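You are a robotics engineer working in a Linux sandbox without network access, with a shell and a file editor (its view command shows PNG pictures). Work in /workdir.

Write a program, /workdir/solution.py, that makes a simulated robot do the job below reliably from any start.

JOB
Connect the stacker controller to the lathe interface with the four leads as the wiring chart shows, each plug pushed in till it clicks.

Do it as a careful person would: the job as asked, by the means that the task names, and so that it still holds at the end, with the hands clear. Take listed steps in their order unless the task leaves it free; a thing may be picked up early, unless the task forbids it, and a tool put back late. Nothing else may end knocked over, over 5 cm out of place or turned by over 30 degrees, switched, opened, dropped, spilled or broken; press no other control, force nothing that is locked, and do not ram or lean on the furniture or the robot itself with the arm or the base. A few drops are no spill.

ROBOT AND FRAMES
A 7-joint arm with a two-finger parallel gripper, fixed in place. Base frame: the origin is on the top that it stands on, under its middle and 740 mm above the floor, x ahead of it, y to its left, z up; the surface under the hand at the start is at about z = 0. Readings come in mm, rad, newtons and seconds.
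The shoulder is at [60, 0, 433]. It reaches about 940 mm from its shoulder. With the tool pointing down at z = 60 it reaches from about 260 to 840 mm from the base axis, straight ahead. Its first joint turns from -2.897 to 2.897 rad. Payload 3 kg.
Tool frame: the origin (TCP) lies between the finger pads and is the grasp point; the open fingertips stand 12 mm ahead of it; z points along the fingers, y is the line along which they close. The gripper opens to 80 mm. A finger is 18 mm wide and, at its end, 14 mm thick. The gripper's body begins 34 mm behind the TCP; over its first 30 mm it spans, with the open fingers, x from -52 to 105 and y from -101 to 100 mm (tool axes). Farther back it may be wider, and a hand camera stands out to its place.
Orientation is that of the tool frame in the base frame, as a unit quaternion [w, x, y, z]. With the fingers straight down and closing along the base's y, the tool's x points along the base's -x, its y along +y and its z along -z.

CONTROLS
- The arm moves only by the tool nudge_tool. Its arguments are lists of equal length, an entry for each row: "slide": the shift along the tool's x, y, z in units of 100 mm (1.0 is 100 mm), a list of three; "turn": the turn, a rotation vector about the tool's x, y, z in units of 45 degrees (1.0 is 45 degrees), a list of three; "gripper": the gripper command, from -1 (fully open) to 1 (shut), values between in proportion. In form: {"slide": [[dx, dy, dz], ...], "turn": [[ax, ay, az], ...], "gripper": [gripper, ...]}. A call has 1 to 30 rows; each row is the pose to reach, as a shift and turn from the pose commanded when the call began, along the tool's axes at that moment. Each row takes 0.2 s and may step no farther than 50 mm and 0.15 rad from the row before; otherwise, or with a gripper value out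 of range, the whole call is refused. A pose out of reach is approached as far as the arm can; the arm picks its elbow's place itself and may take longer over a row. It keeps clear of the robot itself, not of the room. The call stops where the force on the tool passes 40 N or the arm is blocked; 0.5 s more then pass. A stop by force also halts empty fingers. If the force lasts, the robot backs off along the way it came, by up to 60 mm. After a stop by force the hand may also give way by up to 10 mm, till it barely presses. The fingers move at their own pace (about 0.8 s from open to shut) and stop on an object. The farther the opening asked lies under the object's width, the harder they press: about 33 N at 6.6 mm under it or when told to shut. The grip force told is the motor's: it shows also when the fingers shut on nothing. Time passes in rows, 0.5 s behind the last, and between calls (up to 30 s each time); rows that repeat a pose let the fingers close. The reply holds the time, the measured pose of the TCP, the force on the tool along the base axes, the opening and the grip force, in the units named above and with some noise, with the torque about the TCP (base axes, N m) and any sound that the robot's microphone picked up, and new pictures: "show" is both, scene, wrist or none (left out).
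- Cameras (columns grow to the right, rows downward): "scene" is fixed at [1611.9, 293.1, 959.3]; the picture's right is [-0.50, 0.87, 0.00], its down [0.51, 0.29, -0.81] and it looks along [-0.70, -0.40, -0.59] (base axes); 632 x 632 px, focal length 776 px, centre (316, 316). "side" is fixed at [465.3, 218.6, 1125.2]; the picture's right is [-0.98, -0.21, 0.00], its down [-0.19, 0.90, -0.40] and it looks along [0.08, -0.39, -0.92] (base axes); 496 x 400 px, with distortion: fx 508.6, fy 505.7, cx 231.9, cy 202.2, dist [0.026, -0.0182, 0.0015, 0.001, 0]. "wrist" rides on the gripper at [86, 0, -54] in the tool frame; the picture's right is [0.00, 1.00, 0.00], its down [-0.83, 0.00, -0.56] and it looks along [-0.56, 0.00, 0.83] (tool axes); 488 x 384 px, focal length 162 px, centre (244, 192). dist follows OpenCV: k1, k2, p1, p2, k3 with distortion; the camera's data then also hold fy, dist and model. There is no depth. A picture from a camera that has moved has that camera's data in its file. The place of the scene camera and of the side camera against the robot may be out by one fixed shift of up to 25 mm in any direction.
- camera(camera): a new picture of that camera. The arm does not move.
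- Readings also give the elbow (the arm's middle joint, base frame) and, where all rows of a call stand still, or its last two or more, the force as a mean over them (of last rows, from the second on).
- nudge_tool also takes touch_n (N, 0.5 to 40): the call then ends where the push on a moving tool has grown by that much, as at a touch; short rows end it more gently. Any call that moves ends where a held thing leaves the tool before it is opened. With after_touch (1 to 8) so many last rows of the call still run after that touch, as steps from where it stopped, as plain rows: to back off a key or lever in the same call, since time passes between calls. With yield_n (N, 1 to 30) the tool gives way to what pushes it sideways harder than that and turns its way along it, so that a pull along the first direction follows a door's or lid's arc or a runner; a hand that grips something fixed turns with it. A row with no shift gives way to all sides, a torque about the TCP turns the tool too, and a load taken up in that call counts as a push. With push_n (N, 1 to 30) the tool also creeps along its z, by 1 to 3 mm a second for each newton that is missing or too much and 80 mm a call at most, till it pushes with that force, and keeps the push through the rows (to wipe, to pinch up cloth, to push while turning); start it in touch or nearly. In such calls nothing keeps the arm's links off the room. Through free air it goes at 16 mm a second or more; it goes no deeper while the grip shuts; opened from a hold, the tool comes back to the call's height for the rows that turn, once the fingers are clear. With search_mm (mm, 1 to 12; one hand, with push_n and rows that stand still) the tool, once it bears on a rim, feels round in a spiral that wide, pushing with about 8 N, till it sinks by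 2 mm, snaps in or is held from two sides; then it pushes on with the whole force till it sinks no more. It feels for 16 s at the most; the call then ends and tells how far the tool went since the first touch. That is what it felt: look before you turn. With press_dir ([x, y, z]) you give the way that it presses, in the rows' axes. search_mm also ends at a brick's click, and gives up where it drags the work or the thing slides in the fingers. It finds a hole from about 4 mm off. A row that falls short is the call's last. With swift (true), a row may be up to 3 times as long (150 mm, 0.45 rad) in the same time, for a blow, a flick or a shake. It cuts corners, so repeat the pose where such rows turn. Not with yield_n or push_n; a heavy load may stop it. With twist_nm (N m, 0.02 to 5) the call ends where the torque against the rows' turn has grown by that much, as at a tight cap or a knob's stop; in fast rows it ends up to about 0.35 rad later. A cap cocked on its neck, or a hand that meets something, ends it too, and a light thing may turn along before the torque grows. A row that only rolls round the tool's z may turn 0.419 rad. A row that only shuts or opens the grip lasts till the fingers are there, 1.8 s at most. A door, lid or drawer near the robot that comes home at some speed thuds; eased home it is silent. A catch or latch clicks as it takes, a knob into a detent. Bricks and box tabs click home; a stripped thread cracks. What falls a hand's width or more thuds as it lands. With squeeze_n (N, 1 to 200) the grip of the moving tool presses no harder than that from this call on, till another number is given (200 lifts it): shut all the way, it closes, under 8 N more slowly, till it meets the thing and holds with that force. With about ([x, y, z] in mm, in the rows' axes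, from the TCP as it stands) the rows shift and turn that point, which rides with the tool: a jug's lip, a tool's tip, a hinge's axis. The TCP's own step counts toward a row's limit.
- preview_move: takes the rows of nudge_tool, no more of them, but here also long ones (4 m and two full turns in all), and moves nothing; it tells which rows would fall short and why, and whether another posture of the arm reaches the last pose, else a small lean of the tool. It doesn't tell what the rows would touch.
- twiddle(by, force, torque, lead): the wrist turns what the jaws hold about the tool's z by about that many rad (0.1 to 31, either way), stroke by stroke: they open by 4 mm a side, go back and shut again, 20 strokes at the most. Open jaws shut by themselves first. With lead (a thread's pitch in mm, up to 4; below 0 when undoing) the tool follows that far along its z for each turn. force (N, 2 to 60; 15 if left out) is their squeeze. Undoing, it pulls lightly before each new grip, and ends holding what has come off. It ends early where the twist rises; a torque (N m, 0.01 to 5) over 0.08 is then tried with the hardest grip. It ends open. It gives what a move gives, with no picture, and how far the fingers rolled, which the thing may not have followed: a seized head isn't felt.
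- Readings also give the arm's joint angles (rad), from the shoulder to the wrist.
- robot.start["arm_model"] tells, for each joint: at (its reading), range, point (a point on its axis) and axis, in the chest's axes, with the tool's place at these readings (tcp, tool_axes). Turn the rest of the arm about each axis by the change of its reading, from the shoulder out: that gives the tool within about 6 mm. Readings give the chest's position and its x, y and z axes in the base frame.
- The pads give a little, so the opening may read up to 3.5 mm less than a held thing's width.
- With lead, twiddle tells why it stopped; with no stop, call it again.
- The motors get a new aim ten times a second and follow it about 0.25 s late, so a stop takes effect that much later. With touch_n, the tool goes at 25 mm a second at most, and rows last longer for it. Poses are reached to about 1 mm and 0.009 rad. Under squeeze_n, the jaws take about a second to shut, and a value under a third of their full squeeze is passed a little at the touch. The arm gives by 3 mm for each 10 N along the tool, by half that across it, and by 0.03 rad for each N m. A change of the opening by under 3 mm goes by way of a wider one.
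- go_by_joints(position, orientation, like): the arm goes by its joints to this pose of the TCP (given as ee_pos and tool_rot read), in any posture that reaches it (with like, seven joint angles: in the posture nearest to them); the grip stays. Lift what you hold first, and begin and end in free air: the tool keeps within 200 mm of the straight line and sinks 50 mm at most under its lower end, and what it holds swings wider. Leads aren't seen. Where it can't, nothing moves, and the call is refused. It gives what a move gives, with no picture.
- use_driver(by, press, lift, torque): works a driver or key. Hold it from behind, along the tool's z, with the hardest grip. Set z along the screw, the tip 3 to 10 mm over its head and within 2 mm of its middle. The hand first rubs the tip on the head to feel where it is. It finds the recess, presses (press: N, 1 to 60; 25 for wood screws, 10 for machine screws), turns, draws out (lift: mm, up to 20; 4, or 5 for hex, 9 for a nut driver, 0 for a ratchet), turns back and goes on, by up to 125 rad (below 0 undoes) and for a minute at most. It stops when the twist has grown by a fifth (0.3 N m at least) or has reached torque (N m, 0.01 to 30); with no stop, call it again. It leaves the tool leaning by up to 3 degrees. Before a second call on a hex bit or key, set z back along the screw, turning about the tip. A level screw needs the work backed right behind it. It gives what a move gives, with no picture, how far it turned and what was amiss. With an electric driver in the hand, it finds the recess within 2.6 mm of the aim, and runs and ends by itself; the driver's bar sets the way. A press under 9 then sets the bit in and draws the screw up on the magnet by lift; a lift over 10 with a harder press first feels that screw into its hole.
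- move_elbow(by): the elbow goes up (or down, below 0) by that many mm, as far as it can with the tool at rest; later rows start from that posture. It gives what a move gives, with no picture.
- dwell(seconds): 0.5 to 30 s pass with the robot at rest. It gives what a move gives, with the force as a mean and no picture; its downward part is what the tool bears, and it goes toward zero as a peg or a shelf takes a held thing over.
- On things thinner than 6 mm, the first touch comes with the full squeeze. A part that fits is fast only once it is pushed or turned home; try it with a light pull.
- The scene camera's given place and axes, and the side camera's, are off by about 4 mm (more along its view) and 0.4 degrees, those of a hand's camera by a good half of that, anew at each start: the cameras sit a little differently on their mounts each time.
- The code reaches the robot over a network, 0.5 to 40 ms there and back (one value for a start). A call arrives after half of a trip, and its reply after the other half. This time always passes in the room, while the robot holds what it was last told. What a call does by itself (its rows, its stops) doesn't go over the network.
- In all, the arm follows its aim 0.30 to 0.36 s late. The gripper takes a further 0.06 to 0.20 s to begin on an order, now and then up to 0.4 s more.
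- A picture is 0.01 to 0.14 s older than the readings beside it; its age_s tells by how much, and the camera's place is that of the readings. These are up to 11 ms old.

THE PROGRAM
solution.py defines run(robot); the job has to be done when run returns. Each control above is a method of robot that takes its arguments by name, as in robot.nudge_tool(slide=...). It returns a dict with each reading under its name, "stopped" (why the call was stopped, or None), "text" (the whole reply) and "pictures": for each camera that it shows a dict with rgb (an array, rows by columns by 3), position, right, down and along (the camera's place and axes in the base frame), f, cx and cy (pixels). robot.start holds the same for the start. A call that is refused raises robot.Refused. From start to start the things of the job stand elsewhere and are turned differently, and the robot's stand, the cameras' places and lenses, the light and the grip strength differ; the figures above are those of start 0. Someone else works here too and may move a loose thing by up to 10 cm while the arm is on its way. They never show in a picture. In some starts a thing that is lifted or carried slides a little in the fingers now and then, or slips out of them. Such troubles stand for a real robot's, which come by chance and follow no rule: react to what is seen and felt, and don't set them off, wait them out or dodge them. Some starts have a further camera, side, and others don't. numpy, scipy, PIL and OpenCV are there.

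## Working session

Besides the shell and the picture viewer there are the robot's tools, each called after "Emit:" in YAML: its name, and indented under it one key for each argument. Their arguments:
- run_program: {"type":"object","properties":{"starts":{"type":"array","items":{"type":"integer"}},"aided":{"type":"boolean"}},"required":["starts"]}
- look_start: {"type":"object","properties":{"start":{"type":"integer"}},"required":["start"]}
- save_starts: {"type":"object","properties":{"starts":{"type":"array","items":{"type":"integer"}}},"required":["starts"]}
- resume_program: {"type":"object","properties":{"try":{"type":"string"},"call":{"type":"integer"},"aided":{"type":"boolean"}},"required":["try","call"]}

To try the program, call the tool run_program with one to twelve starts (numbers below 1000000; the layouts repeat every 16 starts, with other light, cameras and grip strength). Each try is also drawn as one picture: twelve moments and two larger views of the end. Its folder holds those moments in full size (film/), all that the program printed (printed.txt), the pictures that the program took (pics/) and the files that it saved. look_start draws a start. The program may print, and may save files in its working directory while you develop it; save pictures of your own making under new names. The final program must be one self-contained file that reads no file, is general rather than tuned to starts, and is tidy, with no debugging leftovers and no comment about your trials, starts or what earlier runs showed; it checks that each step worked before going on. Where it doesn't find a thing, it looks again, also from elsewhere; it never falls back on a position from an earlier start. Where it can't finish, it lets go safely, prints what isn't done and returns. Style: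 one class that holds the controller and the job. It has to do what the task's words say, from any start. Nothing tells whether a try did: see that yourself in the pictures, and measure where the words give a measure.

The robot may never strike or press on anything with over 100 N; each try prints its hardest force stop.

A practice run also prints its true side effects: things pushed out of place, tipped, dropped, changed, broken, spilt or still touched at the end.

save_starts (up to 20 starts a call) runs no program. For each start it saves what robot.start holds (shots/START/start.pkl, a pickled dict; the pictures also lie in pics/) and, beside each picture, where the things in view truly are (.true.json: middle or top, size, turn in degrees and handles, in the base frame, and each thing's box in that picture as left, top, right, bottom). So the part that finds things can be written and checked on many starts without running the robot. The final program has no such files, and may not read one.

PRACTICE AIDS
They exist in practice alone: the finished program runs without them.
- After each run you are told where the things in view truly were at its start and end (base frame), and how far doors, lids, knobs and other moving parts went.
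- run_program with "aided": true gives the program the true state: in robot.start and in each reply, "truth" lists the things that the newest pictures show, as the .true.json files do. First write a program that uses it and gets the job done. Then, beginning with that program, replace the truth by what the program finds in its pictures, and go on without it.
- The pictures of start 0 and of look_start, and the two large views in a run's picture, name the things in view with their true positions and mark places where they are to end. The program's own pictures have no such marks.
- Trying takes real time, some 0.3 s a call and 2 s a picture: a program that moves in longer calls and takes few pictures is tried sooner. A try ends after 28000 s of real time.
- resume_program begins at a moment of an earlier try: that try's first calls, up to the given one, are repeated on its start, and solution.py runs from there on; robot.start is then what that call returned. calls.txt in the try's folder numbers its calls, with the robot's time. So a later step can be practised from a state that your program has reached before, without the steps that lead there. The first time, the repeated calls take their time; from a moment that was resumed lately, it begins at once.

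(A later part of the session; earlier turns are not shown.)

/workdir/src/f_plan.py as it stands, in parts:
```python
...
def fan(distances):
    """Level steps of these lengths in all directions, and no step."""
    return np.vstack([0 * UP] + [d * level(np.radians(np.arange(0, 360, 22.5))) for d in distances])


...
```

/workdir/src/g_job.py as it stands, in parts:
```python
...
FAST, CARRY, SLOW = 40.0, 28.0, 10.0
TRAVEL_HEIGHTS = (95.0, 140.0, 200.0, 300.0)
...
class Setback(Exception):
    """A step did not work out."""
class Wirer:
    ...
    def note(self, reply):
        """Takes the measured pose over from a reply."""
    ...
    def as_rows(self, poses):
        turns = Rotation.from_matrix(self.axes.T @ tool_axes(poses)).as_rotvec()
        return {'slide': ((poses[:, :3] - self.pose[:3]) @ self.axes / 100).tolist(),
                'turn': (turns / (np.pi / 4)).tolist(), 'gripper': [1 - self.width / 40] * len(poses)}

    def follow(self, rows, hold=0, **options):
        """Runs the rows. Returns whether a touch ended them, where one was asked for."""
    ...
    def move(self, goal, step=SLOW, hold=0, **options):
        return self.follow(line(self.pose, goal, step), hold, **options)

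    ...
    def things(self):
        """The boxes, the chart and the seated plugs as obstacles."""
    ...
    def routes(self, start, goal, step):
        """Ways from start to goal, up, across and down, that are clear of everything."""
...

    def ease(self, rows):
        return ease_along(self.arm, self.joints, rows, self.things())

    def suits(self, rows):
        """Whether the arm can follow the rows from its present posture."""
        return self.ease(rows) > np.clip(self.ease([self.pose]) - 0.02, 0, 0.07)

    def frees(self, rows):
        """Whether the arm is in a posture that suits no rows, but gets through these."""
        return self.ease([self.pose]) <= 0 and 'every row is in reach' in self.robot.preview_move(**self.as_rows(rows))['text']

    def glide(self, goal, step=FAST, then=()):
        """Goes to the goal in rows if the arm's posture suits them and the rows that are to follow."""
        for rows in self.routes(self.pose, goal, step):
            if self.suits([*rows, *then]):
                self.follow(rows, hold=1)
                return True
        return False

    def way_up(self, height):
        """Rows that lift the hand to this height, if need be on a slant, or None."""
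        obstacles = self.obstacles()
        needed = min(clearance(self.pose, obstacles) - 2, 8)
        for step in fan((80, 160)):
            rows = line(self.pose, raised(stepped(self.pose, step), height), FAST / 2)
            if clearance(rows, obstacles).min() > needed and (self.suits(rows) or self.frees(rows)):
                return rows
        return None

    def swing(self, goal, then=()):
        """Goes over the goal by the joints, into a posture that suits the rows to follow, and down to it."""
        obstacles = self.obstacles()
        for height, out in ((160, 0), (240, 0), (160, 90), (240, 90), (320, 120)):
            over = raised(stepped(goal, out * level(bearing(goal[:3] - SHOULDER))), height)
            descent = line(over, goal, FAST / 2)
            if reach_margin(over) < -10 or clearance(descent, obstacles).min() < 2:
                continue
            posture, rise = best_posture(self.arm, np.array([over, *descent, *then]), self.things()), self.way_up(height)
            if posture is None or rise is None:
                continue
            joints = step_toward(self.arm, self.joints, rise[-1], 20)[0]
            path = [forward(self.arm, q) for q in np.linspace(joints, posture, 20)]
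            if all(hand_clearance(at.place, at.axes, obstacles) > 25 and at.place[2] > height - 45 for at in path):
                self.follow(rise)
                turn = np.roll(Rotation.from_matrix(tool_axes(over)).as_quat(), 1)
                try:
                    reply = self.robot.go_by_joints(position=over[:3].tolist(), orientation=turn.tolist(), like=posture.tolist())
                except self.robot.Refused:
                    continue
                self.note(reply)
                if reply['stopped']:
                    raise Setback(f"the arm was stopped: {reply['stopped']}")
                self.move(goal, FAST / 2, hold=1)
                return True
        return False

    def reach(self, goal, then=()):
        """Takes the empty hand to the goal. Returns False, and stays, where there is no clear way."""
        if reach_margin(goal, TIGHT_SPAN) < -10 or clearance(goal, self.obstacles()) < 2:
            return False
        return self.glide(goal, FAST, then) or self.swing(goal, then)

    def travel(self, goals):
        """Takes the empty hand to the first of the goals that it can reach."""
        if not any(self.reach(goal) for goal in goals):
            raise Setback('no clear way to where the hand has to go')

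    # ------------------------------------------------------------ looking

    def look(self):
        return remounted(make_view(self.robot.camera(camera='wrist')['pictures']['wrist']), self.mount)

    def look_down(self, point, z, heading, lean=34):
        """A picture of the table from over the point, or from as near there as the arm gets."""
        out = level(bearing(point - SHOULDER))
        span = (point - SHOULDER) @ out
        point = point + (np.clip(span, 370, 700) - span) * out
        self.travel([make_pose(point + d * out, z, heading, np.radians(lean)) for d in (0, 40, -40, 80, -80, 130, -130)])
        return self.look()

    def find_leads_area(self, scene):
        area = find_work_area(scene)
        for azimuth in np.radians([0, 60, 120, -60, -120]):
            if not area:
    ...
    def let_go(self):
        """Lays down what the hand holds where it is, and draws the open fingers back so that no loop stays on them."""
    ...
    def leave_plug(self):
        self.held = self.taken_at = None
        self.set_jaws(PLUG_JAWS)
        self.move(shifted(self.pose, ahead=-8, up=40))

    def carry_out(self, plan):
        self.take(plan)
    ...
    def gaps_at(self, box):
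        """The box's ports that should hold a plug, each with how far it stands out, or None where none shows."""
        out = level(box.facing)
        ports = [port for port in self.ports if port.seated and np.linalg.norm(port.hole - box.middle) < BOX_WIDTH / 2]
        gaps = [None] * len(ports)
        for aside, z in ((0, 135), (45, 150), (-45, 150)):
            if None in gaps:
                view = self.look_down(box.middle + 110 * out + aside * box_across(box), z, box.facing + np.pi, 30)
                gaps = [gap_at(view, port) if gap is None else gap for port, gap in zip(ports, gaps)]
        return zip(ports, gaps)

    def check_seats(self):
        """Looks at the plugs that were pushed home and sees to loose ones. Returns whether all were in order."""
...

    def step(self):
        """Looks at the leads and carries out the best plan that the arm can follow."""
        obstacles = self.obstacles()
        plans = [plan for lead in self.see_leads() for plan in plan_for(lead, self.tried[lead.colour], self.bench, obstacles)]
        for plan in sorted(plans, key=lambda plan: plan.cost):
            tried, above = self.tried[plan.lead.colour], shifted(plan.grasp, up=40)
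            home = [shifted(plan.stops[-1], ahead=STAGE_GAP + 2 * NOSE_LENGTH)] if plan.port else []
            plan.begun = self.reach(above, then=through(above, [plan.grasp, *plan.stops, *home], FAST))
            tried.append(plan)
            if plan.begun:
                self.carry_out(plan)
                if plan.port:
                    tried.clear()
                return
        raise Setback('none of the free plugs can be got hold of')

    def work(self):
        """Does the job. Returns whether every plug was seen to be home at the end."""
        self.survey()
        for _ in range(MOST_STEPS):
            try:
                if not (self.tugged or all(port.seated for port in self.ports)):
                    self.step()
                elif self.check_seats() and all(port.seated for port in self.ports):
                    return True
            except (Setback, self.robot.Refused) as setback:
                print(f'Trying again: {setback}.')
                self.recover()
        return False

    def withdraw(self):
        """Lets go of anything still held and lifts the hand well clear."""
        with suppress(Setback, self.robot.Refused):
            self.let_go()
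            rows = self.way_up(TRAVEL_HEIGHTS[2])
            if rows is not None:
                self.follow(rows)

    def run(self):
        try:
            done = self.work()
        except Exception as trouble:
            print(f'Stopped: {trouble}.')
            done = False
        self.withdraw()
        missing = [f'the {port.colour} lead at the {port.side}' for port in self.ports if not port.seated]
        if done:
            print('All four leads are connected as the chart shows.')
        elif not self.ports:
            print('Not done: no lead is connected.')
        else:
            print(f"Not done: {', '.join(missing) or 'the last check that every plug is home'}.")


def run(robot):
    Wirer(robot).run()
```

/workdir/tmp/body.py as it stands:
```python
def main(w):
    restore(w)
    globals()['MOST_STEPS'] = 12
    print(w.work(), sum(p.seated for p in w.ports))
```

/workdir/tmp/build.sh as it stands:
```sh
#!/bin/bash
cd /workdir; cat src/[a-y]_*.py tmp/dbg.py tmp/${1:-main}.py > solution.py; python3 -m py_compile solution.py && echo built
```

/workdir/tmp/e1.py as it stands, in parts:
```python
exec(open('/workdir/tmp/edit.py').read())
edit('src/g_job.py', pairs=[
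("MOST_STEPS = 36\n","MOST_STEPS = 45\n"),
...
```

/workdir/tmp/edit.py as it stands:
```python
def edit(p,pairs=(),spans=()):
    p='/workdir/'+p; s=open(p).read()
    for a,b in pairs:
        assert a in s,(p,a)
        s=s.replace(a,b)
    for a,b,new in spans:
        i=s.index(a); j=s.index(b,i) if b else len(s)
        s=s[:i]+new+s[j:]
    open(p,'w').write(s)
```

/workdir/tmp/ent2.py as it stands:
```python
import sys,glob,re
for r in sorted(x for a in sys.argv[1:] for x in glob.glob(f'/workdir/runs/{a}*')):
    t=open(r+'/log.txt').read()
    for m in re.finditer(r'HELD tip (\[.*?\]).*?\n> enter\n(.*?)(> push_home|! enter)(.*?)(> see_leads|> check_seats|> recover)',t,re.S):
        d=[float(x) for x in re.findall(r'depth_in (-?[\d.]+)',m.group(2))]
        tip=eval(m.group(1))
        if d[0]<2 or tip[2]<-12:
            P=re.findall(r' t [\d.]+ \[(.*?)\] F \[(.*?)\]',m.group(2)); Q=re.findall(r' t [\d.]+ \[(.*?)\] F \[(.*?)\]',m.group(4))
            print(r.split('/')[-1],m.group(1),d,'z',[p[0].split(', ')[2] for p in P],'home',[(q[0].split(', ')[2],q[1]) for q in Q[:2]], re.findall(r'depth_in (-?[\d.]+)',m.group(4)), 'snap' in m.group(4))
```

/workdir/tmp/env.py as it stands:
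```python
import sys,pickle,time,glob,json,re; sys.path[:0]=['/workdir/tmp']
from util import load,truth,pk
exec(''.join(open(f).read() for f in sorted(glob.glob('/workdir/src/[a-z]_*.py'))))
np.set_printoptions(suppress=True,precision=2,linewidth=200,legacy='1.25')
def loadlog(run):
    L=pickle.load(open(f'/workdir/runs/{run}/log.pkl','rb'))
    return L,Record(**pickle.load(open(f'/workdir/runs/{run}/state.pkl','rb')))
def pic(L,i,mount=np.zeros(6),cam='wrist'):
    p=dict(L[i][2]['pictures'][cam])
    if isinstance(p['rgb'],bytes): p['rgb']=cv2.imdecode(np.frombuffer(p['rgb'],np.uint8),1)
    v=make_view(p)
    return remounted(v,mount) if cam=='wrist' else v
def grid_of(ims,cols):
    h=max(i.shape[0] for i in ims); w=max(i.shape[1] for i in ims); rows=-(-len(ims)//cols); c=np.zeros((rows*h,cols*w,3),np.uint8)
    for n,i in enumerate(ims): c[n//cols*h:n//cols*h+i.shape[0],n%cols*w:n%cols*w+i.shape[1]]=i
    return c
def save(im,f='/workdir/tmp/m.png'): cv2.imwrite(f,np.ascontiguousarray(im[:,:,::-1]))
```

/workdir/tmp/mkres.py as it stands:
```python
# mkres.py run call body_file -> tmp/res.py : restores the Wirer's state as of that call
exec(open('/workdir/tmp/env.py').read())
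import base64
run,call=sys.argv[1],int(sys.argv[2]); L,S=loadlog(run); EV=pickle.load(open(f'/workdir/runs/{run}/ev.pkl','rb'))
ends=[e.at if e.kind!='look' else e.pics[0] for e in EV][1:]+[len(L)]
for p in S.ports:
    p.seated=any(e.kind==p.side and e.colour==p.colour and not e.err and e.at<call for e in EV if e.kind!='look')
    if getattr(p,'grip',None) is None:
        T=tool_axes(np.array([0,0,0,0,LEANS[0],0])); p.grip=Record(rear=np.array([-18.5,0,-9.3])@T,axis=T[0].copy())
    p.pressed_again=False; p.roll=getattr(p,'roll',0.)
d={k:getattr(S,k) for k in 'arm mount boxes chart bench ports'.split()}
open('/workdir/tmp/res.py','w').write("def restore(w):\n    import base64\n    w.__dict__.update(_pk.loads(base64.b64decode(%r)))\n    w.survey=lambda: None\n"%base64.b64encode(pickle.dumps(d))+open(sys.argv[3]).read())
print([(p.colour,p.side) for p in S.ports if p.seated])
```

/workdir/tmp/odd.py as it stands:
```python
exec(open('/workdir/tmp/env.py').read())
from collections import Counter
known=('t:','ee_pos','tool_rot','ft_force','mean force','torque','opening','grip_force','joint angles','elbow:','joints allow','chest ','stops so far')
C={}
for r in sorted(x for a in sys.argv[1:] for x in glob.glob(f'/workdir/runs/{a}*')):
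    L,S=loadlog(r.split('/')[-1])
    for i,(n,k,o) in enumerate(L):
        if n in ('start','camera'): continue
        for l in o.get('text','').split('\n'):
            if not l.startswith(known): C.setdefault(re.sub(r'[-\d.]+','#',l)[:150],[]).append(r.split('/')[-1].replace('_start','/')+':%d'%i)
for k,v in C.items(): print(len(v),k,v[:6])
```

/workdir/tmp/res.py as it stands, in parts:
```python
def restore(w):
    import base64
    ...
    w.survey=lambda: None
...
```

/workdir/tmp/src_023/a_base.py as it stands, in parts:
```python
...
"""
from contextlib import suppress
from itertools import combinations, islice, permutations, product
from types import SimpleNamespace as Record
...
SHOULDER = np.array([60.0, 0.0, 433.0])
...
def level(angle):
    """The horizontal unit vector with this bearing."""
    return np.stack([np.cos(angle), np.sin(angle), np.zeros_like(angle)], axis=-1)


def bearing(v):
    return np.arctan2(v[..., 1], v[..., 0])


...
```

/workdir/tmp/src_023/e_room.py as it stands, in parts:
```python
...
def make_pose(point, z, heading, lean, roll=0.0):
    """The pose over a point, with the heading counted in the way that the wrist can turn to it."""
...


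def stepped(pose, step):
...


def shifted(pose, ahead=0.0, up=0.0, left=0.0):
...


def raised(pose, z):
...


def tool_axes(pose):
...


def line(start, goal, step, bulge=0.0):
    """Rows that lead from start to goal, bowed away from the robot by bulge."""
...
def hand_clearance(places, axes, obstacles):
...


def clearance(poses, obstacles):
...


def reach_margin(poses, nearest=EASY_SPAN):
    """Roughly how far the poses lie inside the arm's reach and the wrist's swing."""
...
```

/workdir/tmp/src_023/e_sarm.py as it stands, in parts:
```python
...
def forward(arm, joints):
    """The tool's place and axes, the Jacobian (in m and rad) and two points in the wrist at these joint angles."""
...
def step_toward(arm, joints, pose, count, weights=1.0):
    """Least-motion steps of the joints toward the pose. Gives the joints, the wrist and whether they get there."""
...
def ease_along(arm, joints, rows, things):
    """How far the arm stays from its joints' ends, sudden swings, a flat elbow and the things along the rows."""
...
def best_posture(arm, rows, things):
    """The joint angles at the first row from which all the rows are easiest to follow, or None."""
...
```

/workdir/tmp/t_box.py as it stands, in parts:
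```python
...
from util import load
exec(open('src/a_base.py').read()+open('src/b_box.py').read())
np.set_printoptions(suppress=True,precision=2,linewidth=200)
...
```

```bash
cd /workdir && python3 - <<'EOF'
exec(open('/workdir/tmp/edit.py').read())
edit('src/g_job.py',spans=[
("    def ease(self, rows):","    def glide(self, goal",'''    def suits(self, rows):
        """Whether the arm can follow the rows from its present posture with room to spare."""
        now = ease_along(self.arm, self.joints, [self.pose], self.things())
        return ease_along(self.arm, self.joints, rows, self.things()) > np.clip(now - 0.02, 0, 0.07)

    def in_reach(self, rows):
        """Whether the arm can follow the rows at all, as the robot itself tells."""
        fewer = rows[np.linspace(0, len(rows) - 1, min(len(rows), 30)).round().astype(int)]
        return 'every row is in reach' in self.robot.preview_move(**self.as_rows(fewer))['text']

'''),
("    def way_up(self, height):","    def reach(self, goal",'''    def way_up(self, height):
        """Rows that lift the hand to this height, if need be on a slant, or None."""
        obstacles = self.obstacles()
        needed = min(clearance(self.pose, obstacles) - 2, 8)
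        ways = [line(self.pose, raised(stepped(self.pose, step), height), FAST / 2) for step in fan((80, 160))]
        ways = [rows for rows in ways if clearance(rows, obstacles).min() > needed]
        return next(chain(filter(self.suits, ways), filter(self.in_reach, ways)), None)

    def swing(self, goal, then=()):
        """Goes over the goal by the joints, into a posture that suits the rows to follow, and down to it."""
        def clear_from(joints):
            path = [forward(self.arm, q) for q in np.linspace(joints, posture, 20)]
            return all(hand_clearance(at.place, at.axes, obstacles) > 25 and at.place[2] > height - 45 for at in path)

        obstacles = self.obstacles()
        for height, out in ((160, 0), (240, 0), (160, 90), (240, 90), (320, 120)):
            over = raised(stepped(goal, out * level(bearing(goal[:3] - SHOULDER))), height)
            descent = line(over, goal, FAST / 2)
            if reach_margin(over) < -10 or clearance(descent, obstacles).min() < 2:
                continue
            posture = best_posture(self.arm, np.array([over, *descent, *then]), self.things())
            rise = None if posture is None else self.way_up(height)
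            if rise is None or not clear_from(step_toward(self.arm, self.joints, rise[-1], 20)[0]):
                continue
            self.follow(rise)
            if clear_from(self.joints) and self.go_by_joints(over, posture):
                self.move(goal, FAST / 2, hold=1)
                return True
        return False

    def go_by_joints(self, goal, posture):
        """Returns False, and stays, where the robot refuses."""
        turn = np.roll(Rotation.from_matrix(tool_axes(goal)).as_quat(), 1).tolist()
        try:
            self.note(self.robot.go_by_joints(position=goal[:3].tolist(), orientation=turn, like=posture.tolist()))
        except self.robot.Refused:
            return False
        if self.reply['stopped']:
            raise Setback(f"the arm was stopped: {self.reply['stopped']}")
        return True

'''),
("    def travel(self, goals):","    # ------------------------------------------------------------ looking",'''    def travel(self, goals):
        """Takes the empty hand to the first of the goals that it can reach, if need be with no room to spare."""
        if any(self.reach(goal) for goal in goals):
            return
        ways = (rows for goal in goals if clearance(goal, self.obstacles()) > 8
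                for rows in self.routes(self.pose, goal, FAST))
        rows = next(filter(self.in_reach, ways), None)
        if rows is None:
            raise Setback('no clear way to where the hand has to go')
        self.follow(rows, hold=1)

    def back_off(self):
        """Takes the empty hand out from the boxes, so that a loop that leans on the fingers lies down again."""
        bench = self.bench
        along = (self.pose[:3] - bench.middle) @ bench.along
        for out, aside in product((240, 190), (along / 2, 0, 100, -100)):
            goal = make_pose(bench.middle + aside * bench.along + out * bench.out, 110, *self.pose[3:5])
            if clearance(goal, self.obstacles()) > 15 and self.glide(goal):
                return

'''),
("    def withdraw(self):","    def run(self):",'''    def withdraw(self):
        """Lets go of anything still held and lifts the hand well clear."""
        with suppress(Setback, self.robot.Refused):
            self.let_go()
            self.rise_clear()

'''),
],pairs=[
("from contextlib","from contextlib") if False else ("        self.move(shifted(self.pose, ahead=-8, up=40))\n","        self.move(shifted(self.pose, ahead=-8, up=40))\n        self.back_off()\n"),
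("""        return zip(ports, gaps)
""","""                self.back_off()
        return zip(ports, gaps)
"""),
("""                elif self.check_seats() and all(port.seated for port in self.ports):
                    return True
""","""                elif self.check_seats() and all(port.seated for port in self.ports):
                    self.rise_clear()
                    return True
"""),
("""    def step(self):
""","""    def rise_clear(self):
        \"\"\"Lifts the hand higher than a plugged lead can stand, feeling for one that hangs on it.\"\"\"
        rows = self.way_up(TRAVEL_HEIGHTS[-1])
        if rows is not None and self.follow(rows, touch_n=3):
            self.tugged = True
            self.back_off()
            raise Setback('a lead hung on the hand')

    def step(self):
"""),
])
edit('src/a_base.py',pairs=[("import combinations, islice","import chain, combinations, islice")])
EOF
grep -n "def run" -A22 src/g_job.py | head -40
cat > tmp/body_end.py <<'EOF'
def main(w):
    restore(w)
    w.back_off(); w.look()
    globals()['MOST_STEPS'] = 5
    w.run(); w.look()
EOF
python3 tmp/mkres.py 025_start37 222 tmp/body_end.py && tmp/build.sh res
```

```text
580:    def run(self):
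581-        try:
582-            done = self.work()
583-        except Exception as trouble:
584-            print(f'Stopped: {trouble}.')
585-            done = False
586-        self.withdraw()
587-        missing = [f'the {port.colour} lead at the {port.side}' for port in self.ports if not port.seated]
588-        if done:
589-            print('All four leads are connected as the chart shows.')
590-        elif not self.ports:
591-            print('Not done: no lead is connected.')
592-        else:
593-            print(f"Not done: {', '.join(missing) or 'the last check that every plug is home'}.")
594-
595-
596:def run(robot):
597-    Wirer(robot).run()
[('yellow', 'stacker'), ('yellow', 'lathe'), ('blue', 'stacker'), ('blue', 'lathe'), ('red', 'stacker'), ('red', 'lathe'), ('green', 'stacker'), ('green', 'lathe')]
built
```

Emit:
resume_program:
  try: "025_start37"
  call: 222

```text
start 37: the program ran to its end; ended at 626 s after 11 calls; force stops 0; side effects: none; picture: runs/027_start37/film.png
truly, at the start (base frame, mm): yellow lead middle [350.0, -206.0, 3.0]; yellow plug middle [634.0, -190.0, 7.0], turned -86.0 degrees; yellow plug middle [66.0, -221.0, 7.0], turned -85.0 degrees; blue lead middle [572.0, -9.0, 3.0]; blue plug middle [855.0, 20.0, 7.0], turned -83.0 degrees; blue plug middle [289.0, -39.0, 7.0], turned -83.0 degrees; red lead middle [552.0, -238.0, 3.0]; red plug middle [836.0, -234.0, 7.0], turned -88.0 degrees; red plug middle [267.0, -242.0, 7.0], turned -88.0 degrees; green lead middle [554.0, -109.0, 3.0]; green plug middle [837.0, -82.0, 7.0], turned -83.0 degrees; green plug middle [270.0, -137.0, 7.0], turned -83.0 degrees
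truly, at the end (base frame, mm): yellow lead middle [498.0, -158.0, 21.0]; yellow plug middle [660.0, -285.0, 50.0], turned -164.0 degrees; yellow plug middle [340.0, -285.0, 50.0], turned 69.0 degrees; blue lead middle [408.0, -176.0, 30.0]; blue plug middle [610.0, -285.0, 50.0], turned -59.0 degrees; blue plug middle [240.0, -285.0, 50.0], turned 165.0 degrees; red lead middle [478.0, -140.0, 21.0]; red plug middle [560.0, -285.0, 50.0], turned -138.0 degrees; red plug middle [390.0, -285.0, 50.0], turned 164.0 degrees; green lead middle [357.0, -162.0, 23.0]; green plug middle [510.0, -285.0, 50.0], turned 173.0 degrees; green plug middle [290.0, -285.0, 50.0], turned 45.0 degrees
All four leads are connected as the chart shows.
real 15 calls 11
```

Emit:
resume_program:
  try: "025_start37"
  call: 226

```text
start 37: the program ran to its end; ended at 631 s after 11 calls; force stops 0; side effects: none; picture: runs/028_start37/film.png
truly, at the start (base frame, mm): yellow lead middle [350.0, -206.0, 3.0]; yellow plug middle [634.0, -190.0, 7.0], turned -86.0 degrees; yellow plug middle [66.0, -221.0, 7.0], turned -85.0 degrees; blue lead middle [572.0, -9.0, 3.0]; blue plug middle [855.0, 20.0, 7.0], turned -83.0 degrees; blue plug middle [289.0, -39.0, 7.0], turned -83.0 degrees; red lead middle [552.0, -238.0, 3.0]; red plug middle [836.0, -234.0, 7.0], turned -88.0 degrees; red plug middle [267.0, -242.0, 7.0], turned -88.0 degrees; green lead middle [554.0, -109.0, 3.0]; green plug middle [837.0, -82.0, 7.0], turned -83.0 degrees; green plug middle [270.0, -137.0, 7.0], turned -83.0 degrees
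truly, at the end (base frame, mm): yellow lead middle [492.0, -158.0, 21.0]; yellow plug middle [660.0, -285.0, 50.0], turned -163.0 degrees; yellow plug middle [340.0, -285.0, 50.0], turned 68.0 degrees; blue lead middle [423.0, -168.0, 32.0]; blue plug middle [610.0, -285.0, 50.0], turned -57.0 degrees; blue plug middle [240.0, -285.0, 50.0], turned 166.0 degrees; red lead middle [478.0, -140.0, 21.0]; red plug middle [560.0, -285.0, 50.0], turned -137.0 degrees; red plug middle [390.0, -285.0, 50.0], turned 163.0 degrees; green lead middle [406.0, -157.0, 28.0]; green plug middle [511.0, -284.0, 50.0], turned 153.0 degrees; green plug middle [290.0, -285.0, 50.0], turned 15.0 degrees
All four leads are connected as the chart shows.
real 12 calls 11
```

```bash
cd /workdir && python3 - <<'EOF'
exec(open('/workdir/tmp/edit.py').read())
edit('src/g_job.py',spans=[
("    def withdraw(self):","def run(robot):",'''    def give_up(self):
        """Lets go of anything still held, lifts the hand clear and tells what is left to do."""
        if not self.ports:
            print('Not done: no lead is connected.')
            return
        with suppress(Setback, self.robot.Refused):
            self.let_go()
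            self.back_off()
            self.rise_clear()
        missing = [f'the {port.colour} lead at the {port.side}' for port in self.ports if not port.seated]
        print(f"Not done: {', '.join(missing) or 'the last check that every plug is home and the hand is free'}.")

    def run(self):
        try:
            if self.work():
                print('All four leads are connected as the chart shows.')
                return
        except Exception as trouble:
            print(f'Stopped: {trouble}.')
        self.give_up()


''')])
EOF
python3 tmp/mkres.py 025_start38 136 tmp/body.py && tmp/build.sh res
```

```text
[('yellow', 'stacker'), ('yellow', 'lathe'), ('blue', 'stacker'), ('blue', 'lathe'), ('red', 'stacker'), ('red', 'lathe')]
built
```

Emit:
resume_program:
  try: "025_start38"
  call: 136

```text
start 38: the program ran to its end; ended at 520 s after 57 calls; force stops 0; side effects: none; picture: runs/029_start38/film.png
truly, at the start (base frame, mm): yellow lead middle [569.0, -138.0, 3.0]; yellow plug middle [842.0, -194.0, 7.0], turned -95.0 degrees; yellow plug middle [294.0, -98.0, 7.0], turned -84.0 degrees; blue lead middle [458.0, 39.0, 3.0]; blue plug middle [743.0, 41.0, 7.0], turned -89.0 degrees; blue plug middle [174.0, 37.0, 7.0], turned -89.0 degrees; red lead middle [415.0, -152.0, 4.0]; red plug middle [698.0, -123.0, 7.0], turned -93.0 degrees; red plug middle [131.0, -171.0, 7.0], turned -82.0 degrees; green lead middle [472.0, -49.0, 3.0]; green plug middle [756.0, -56.0, 7.0], turned -90.0 degrees; green plug middle [187.0, -44.0, 7.0], turned -90.0 degrees
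truly, at the end (base frame, mm): yellow lead middle [499.0, -107.0, 21.0]; yellow plug middle [660.0, -235.0, 50.0], turned -84.0 degrees; yellow plug middle [340.0, -235.0, 50.0], turned 28.0 degrees; blue lead middle [429.0, -117.0, 28.0]; blue plug middle [610.0, -235.0, 50.0], turned -21.0 degrees; blue plug middle [240.0, -235.0, 50.0], turned 4.0 degrees; red lead middle [440.0, -104.0, 25.0]; red plug middle [560.0, -235.0, 50.0], turned -3.0 degrees; red plug middle [390.0, -234.0, 49.0], turned 179.0 degrees; green lead middle [403.0, -95.0, 26.0]; green plug middle [510.0, -235.0, 50.0], turned -121.0 degrees; green plug middle [290.0, -235.0, 50.0], turned -150.0 degrees
True 8
real 158 calls 57
```

```bash
cd /workdir && grep "#\|@\|^!" runs/029_start38/log.txt | cut -c1-150 | head -14; python3 tmp/odd.py 025 029; cat runs/025_*/printed.txt | grep Trying | sed 's/red\|green\|blue\|yellow/X/' | sort | uniq -c; python3 tmp/ent2.py 025 | cut -c1-200; for s in 32 35; do grep -B6 -A8 "left the tool" runs/025_start$s/log.txt | cut -c1-190; done
```

```text
   #2 nudge 4  t 363.8 [242.0, -218.5, 160.1] F [0.5, 0.6, -0.2] w 21.8 j [ 0.6  0.5 -1.3  2.8 -2.1 -0.1 -0.2]  
   #3 go_by 0 {'like': [0.1, 0.0, 0.3, 2.7, -0.7, 0.8, -0.6]} t 367.2 [417.5, 96.3, 214.7] F [0.3, -0.1, -0.1] w 21.8 j [ 0.2  0.   0.2  2.7 -0.7  0.8
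   #4 nudge 2  t 368.2 [416.7, 95.3, 215.6] F [-0.6, -1.0, 0.3] w 21.8 j [ 0.2  0.   0.2  2.7 -0.7  0.8 -0.6]  
   #5 camera pic 5
   #6 nudge 9  t 370.7 [630.4, 58.4, 213.7] F [-0.7, -0.1, -0.3] w 21.8 j [ 0.   0.5  0.2  2.  -0.7  0.9 -0.8]  
   #7 camera pic 7
   #8 nudge 1  t 373.2 [630.4, 58.4, 213.7] F [0.5, -0.4, 0.0] w 21.8 j [ 0.   0.5  0.2  2.  -0.7  0.9 -0.8]  
   #9 go_by 0 {'like': [-0.0, 0.7, 0.0, 1.9, 0.3, 0.1, -3.5]} t 377.5 [750.5, -56.9, 160.1] F [1.0, -0.4, 0.5] w 21.8 j [-0.1  0.7  0.   1.9  0.2  0.1
   #10 nudge 7  t 379.5 [749.9, -57.5, 56.2] F [-0.8, -0.1, -0.5] w 21.8 j [-0.1  1.   0.1  1.8 -0.  -0.1 -3.3]  
@ PLAN 1 green stacker cost 264 [750.5 -56.9  15.7 360.   25.    0. ] top 440
   #11 camera pic 11
   #12 nudge 4  t 381.1 [749.0, -56.3, 32.7] F [-0.6, -0.3, 1.2] w 21.8 j [-0.1  1.1  0.   1.7 -0.  -0.1 -3.2]  
   #13 nudge 2  t 382.1 [749.2, -56.4, 33.9] F [0.7, -1.4, 0.3] w 21.8 j [-0.1  1.1  0.   1.7  0.  -0.1 -3.2]  
   #14 nudge 2  t 383.1 [747.9, -56.2, 33.9] F [0.6, 0.5, -0.3] w 21.8 j [-0.1  1.1  0.   1.7 -0.  -0.1 -3.2]  
96 heard: snap ['025/28:32', '025/28:55', '025/28:77', '025/28:130', '025/28:150', '025/28:169']
4 the tool went since the first touch: [#, #, #] ['025/28:130', '025/30:38', '025/39:133', '025/39:205']
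4 stopped in row #: it sank and bears again, or is held from two sides; the commanded pose is now the measured one ['025/28:130', '025/30:38', '025/39:133', '025/39:205']
7 stopped in row #: the force on the tool changed by as much as was asked; the commanded pose now lies on the row's line, as far along as the tool got ['025/31:132', '025/31:185', '025/31:235', '025/34:30', '025/34:209', '025/37:185']
1 heard: thud ['025/32:27']
2 stopped in row #: the held thing left the tool; the commanded pose is now the measured one ['025/32:27', '025/35:67']
2 every row is in reach ['029/38:1', '029/38:29']
     26 Trying again: no clear way to where the hand has to go.
      5 Trying again: the fingers landed on something.
      2 Trying again: the lead slipped out of the fingers.
025_start28 [34.44, -0.1, -13.69] [-0.12, -0.12, 11.02] z ['63.7', '63.5', '62.8', '60.3'] home [('60.5', '-3.0, 12.4, 2.2'), ('60.7', '-3.5, 25.4, 6.1')] ['11.02', '11.34', '13.58'] False
025_start28 [34.58, -0.01, -13.79] [2.51, 2.51, 2.51] z ['62.7', '63.7', '64.0'] home [('63.3', '1.4, 20.1, 0.8'), ('62.9', '4.5, 3.4, -3.4')] ['2.51'] True
025_start29 [33.75, -0.13, -12.98] [-2.67, -2.67, 0.05, 3.18, 3.18, 3.18] z ['63.9', '63.7', '63.3', '63.2', '57.9', '56.7', '57.7', '57.5'] home [('57.9', '-4.2, 18.6, 4.0'), ('57.7', '-0.4, 4.3, 1.9
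025_start29 [33.69, -0.13, -12.84] [3.39, 3.39, 3.39] z ['62.7', '63.3'] home [('63.0', '-0.7, 18.5, 1.5'), ('62.7', '1.9, 1.5, -1.1')] ['3.39'] True
025_start30 [32.4, -0.09, -9.38] [0.84, 0.84, 7.12] z ['59.9', '59.8', '58.4', '57.2', '59.3'] home [('59.6', '-9.3, 3.5, 1.3'), ('59.6', '-2.0, 2.3, -0.6')] ['7.12'] True
025_start30 [35.53, -0.08, -12.67] [-1.85, -1.85, 0.03, 3.33, 3.33, 3.33] z ['64.3', '63.2', '62.8', '62.0', '58.3', '58.0'] home [('59.0', '-14.1, 14.4, 1.7'), ('58.5', '0.1, -0.7, -0.2')] ['3.33'] T
025_start33 [35.31, 0.06, -13.18] [2.88, 2.88, 2.88] z ['63.1', '62.9'] home [('63.0', '-17.3, -7.8, 2.4'), ('62.8', '-4.8, -3.8, -0.1')] ['2.88'] True
025_start34 [31.31, -0.14, -12.93] [-1.78, -1.78, 0.01, 5.01, 5.01, 5.01] z ['63.2', '63.0', '62.8', '63.3', '59.6', '58.8'] home [('58.8', '-2.0, 16.3, 3.0'), ('58.7', '5.3, -0.5, -2.8')] ['5.01'] Tr
025_start34 [34.37, -0.08, -12.66] [3.05, 3.05, 3.05] z ['62.2', '62.9', '63.7'] home [('62.7', '-0.2, 17.1, 2.4'), ('62.5', '0.9, 2.1, -2.5')] ['3.05'] True
025_start36 [36.03, 0.0, -13.81] [3.39, 3.39, 3.39] z ['64.7', '63.7', '63.7'] home [('63.2', '0.7, 18.5, 3.2'), ('62.8', '2.0, 2.0, 0.8')] ['3.39'] True
025_start37 [32.65, -0.1, -12.84] [3.08, 3.08, 3.08] z ['63.3', '63.3'] home [('63.4', '3.2, 20.1, 0.8'), ('63.1', '4.5, 1.6, -0.4')] ['3.08'] True
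025_start38 [34.71, -0.11, -13.3] [-2.38, -2.38, 0.07, 3.18, 3.18, 3.18] z ['63.3', '63.5', '63.7', '57.9', '58.1'] home [('58.5', '-1.2, 20.7, 2.6'), ('58.1', '-0.9, 3.2, 2.1')] ['3.18'] True
025_start39 [32.92, 0.12, -12.46] [-2.52, -2.52, 0.04, 2.75, 2.75, 2.75] z ['63.4', '63.1', '62.9', '62.7', '57.9', '57.2'] home [('58.0', '1.7, 21.7, 0.8'), ('57.9', '-1.6, 3.7, -3.4')] ['2.75'] True
025_start39 [34.25, 0.04, -9.68] [0.42, 0.42, 6.02] z ['59.9', '59.7', '59.9', '60.6'] home [('60.7', '-3.9, 12.4, 0.8'), ('60.5', '-1.6, 3.1, 1.2')] ['6.02'] True
025_start39 [33.2, 0.05, -12.78] [-2.45, -2.45, 0.06, 0.79, 0.79, 5.35] z ['62.8', '61.7', '61.7', '57.3', '57.1', '56.2'] home [('57.0', '1.5, 21.0, 5.3'), ('56.8', '3.7, 27.2, 7.1')] ['5.35', '7.40'
   #22 camera pic 22
= fit_plug {rear=[ 140.1 -268.5    7. ] axis=<175.9,0.0>} (0.1s)
   #23 nudge 4  t 59.0 [121.6, -265.2, 34.1] F [-0.1, 0.3, -1.0] w 22.0 j [-0.7  0.7 -0.5  2.7 -0.9  0.1 -0.1]  
   #24 nudge 2  t 60.1 [121.5, -266.9, 33.0] F [0.2, -0.1, 0.1] w 22.0 j [-0.7  0.7 -0.5  2.7 -0.9  0.1 -0.1]  
   #25 nudge 13 {'touch_n': 3} t 63.3 [122.1, -268.1, 16.3] F [-0.6, 0.1, -0.7] w 22.0 j [-0.7  0.8 -0.5  2.7 -0.9  0.  -0.1]  
   #26 nudge 3  t 64.7 [122.2, -268.2, 17.4] F [-0.2, -0.5, -0.5] w 13.0 j [-0.7  0.8 -0.5  2.7 -0.9  0.  -0.1]  
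   #27 nudge 18 {'touch_n': 5.0} t 72.3 [179.9, -269.3, 168.4] F [-0.7, -0.7, -0.1] w 0.0 j [-0.6  0.1 -0.4  2.8 -0.7  0.6 -0.4] thud stopped in row 7: the held thing left the tool; the comm
! plan the lead slipped out of the fingers
> recover
   #28 nudge 3  t 73.7 [179.8, -269.3, 168.4] F [-1.3, -0.2, 0.2] w 8.2 j [-0.6  0.1 -0.4  2.8 -0.7  0.6 -0.4]  
> see_leads
   #29 nudge 18  t 78.2 [422.9, -64.3, 214.7] F [-0.5, -0.1, -0.8] w 21.8 j [-0.1 -0.   0.1  2.8 -1.   0.6 -0.8]  
   #30 camera pic 30
   #31 nudge 9  t 80.6 [631.7, -40.9, 214.2] F [0.0, 0.4, -0.4] w 21.8 j [-0.1  0.4  0.1  2.1 -0.8  0.8 -0.9]  
   #32 camera pic 32
> take
   #63 camera pic 63
= fit_plug {rear=[ 713.6 -305.9    7. ] axis=<1.9,0.0>} (0.1s)
   #64 nudge 4  t 188.3 [732.7, -304.9, 32.9] F [-0.5, 1.1, -0.5] w 22.1 j [-1.   1.3  0.6  1.4 -1.   0.3 -3.2]  
   #65 nudge 12 {'touch_n': 3} t 191.4 [733.0, -305.0, 16.9] F [0.5, -0.3, 0.2] w 22.1 j [-1.   1.4  0.6  1.4 -1.   0.3 -3.2]  
   #66 nudge 3  t 192.9 [733.0, -305.0, 16.9] F [0.6, 0.1, 0.1] w 12.8 j [-1.   1.4  0.6  1.4 -1.   0.3 -3.2]  
   #67 nudge 22 {'touch_n': 5.0} t 196.7 [726.4, -305.4, 89.6] F [0.6, -0.4, -0.7] w 0.1 j [-1.   1.2  0.6  1.5 -1.   0.3 -3.1]  stopped in row 4: the held thing left the tool; the commanded
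! plan the lead slipped out of the fingers
> recover
   #68 nudge 3  t 198.2 [726.7, -305.2, 89.7] F [0.1, 0.2, -0.5] w 10.0 j [-1.   1.2  0.6  1.5 -1.   0.3 -3.1]  
   #69 nudge 6  t 200.2 [704.6, -305.6, 134.6] F [0.3, 0.4, -1.6] w 10.0 j [-1.1  1.   0.7  1.7 -0.9  0.3 -3.1]  
> see_leads
   #70 nudge 18  t 204.7 [580.5, -39.8, 215.0] F [-0.7, -0.1, -0.8] w 22.0 j [-0.1  0.3  0.1  2.3 -0.8  0.8 -0.9]  
   #71 camera pic 71
   #72 nudge 8  t 207.0 [420.6, -87.1, 214.2] F [0.8, -0.5, -0.3] w 22.0 j [-0.2 -0.   0.   2.8 -1.   0.6 -0.8]  
```

```bash
cd /workdir && tmp/build.sh main && rm -rf tmp/src_030 && cp -r src tmp/src_030
```

```text
built
```

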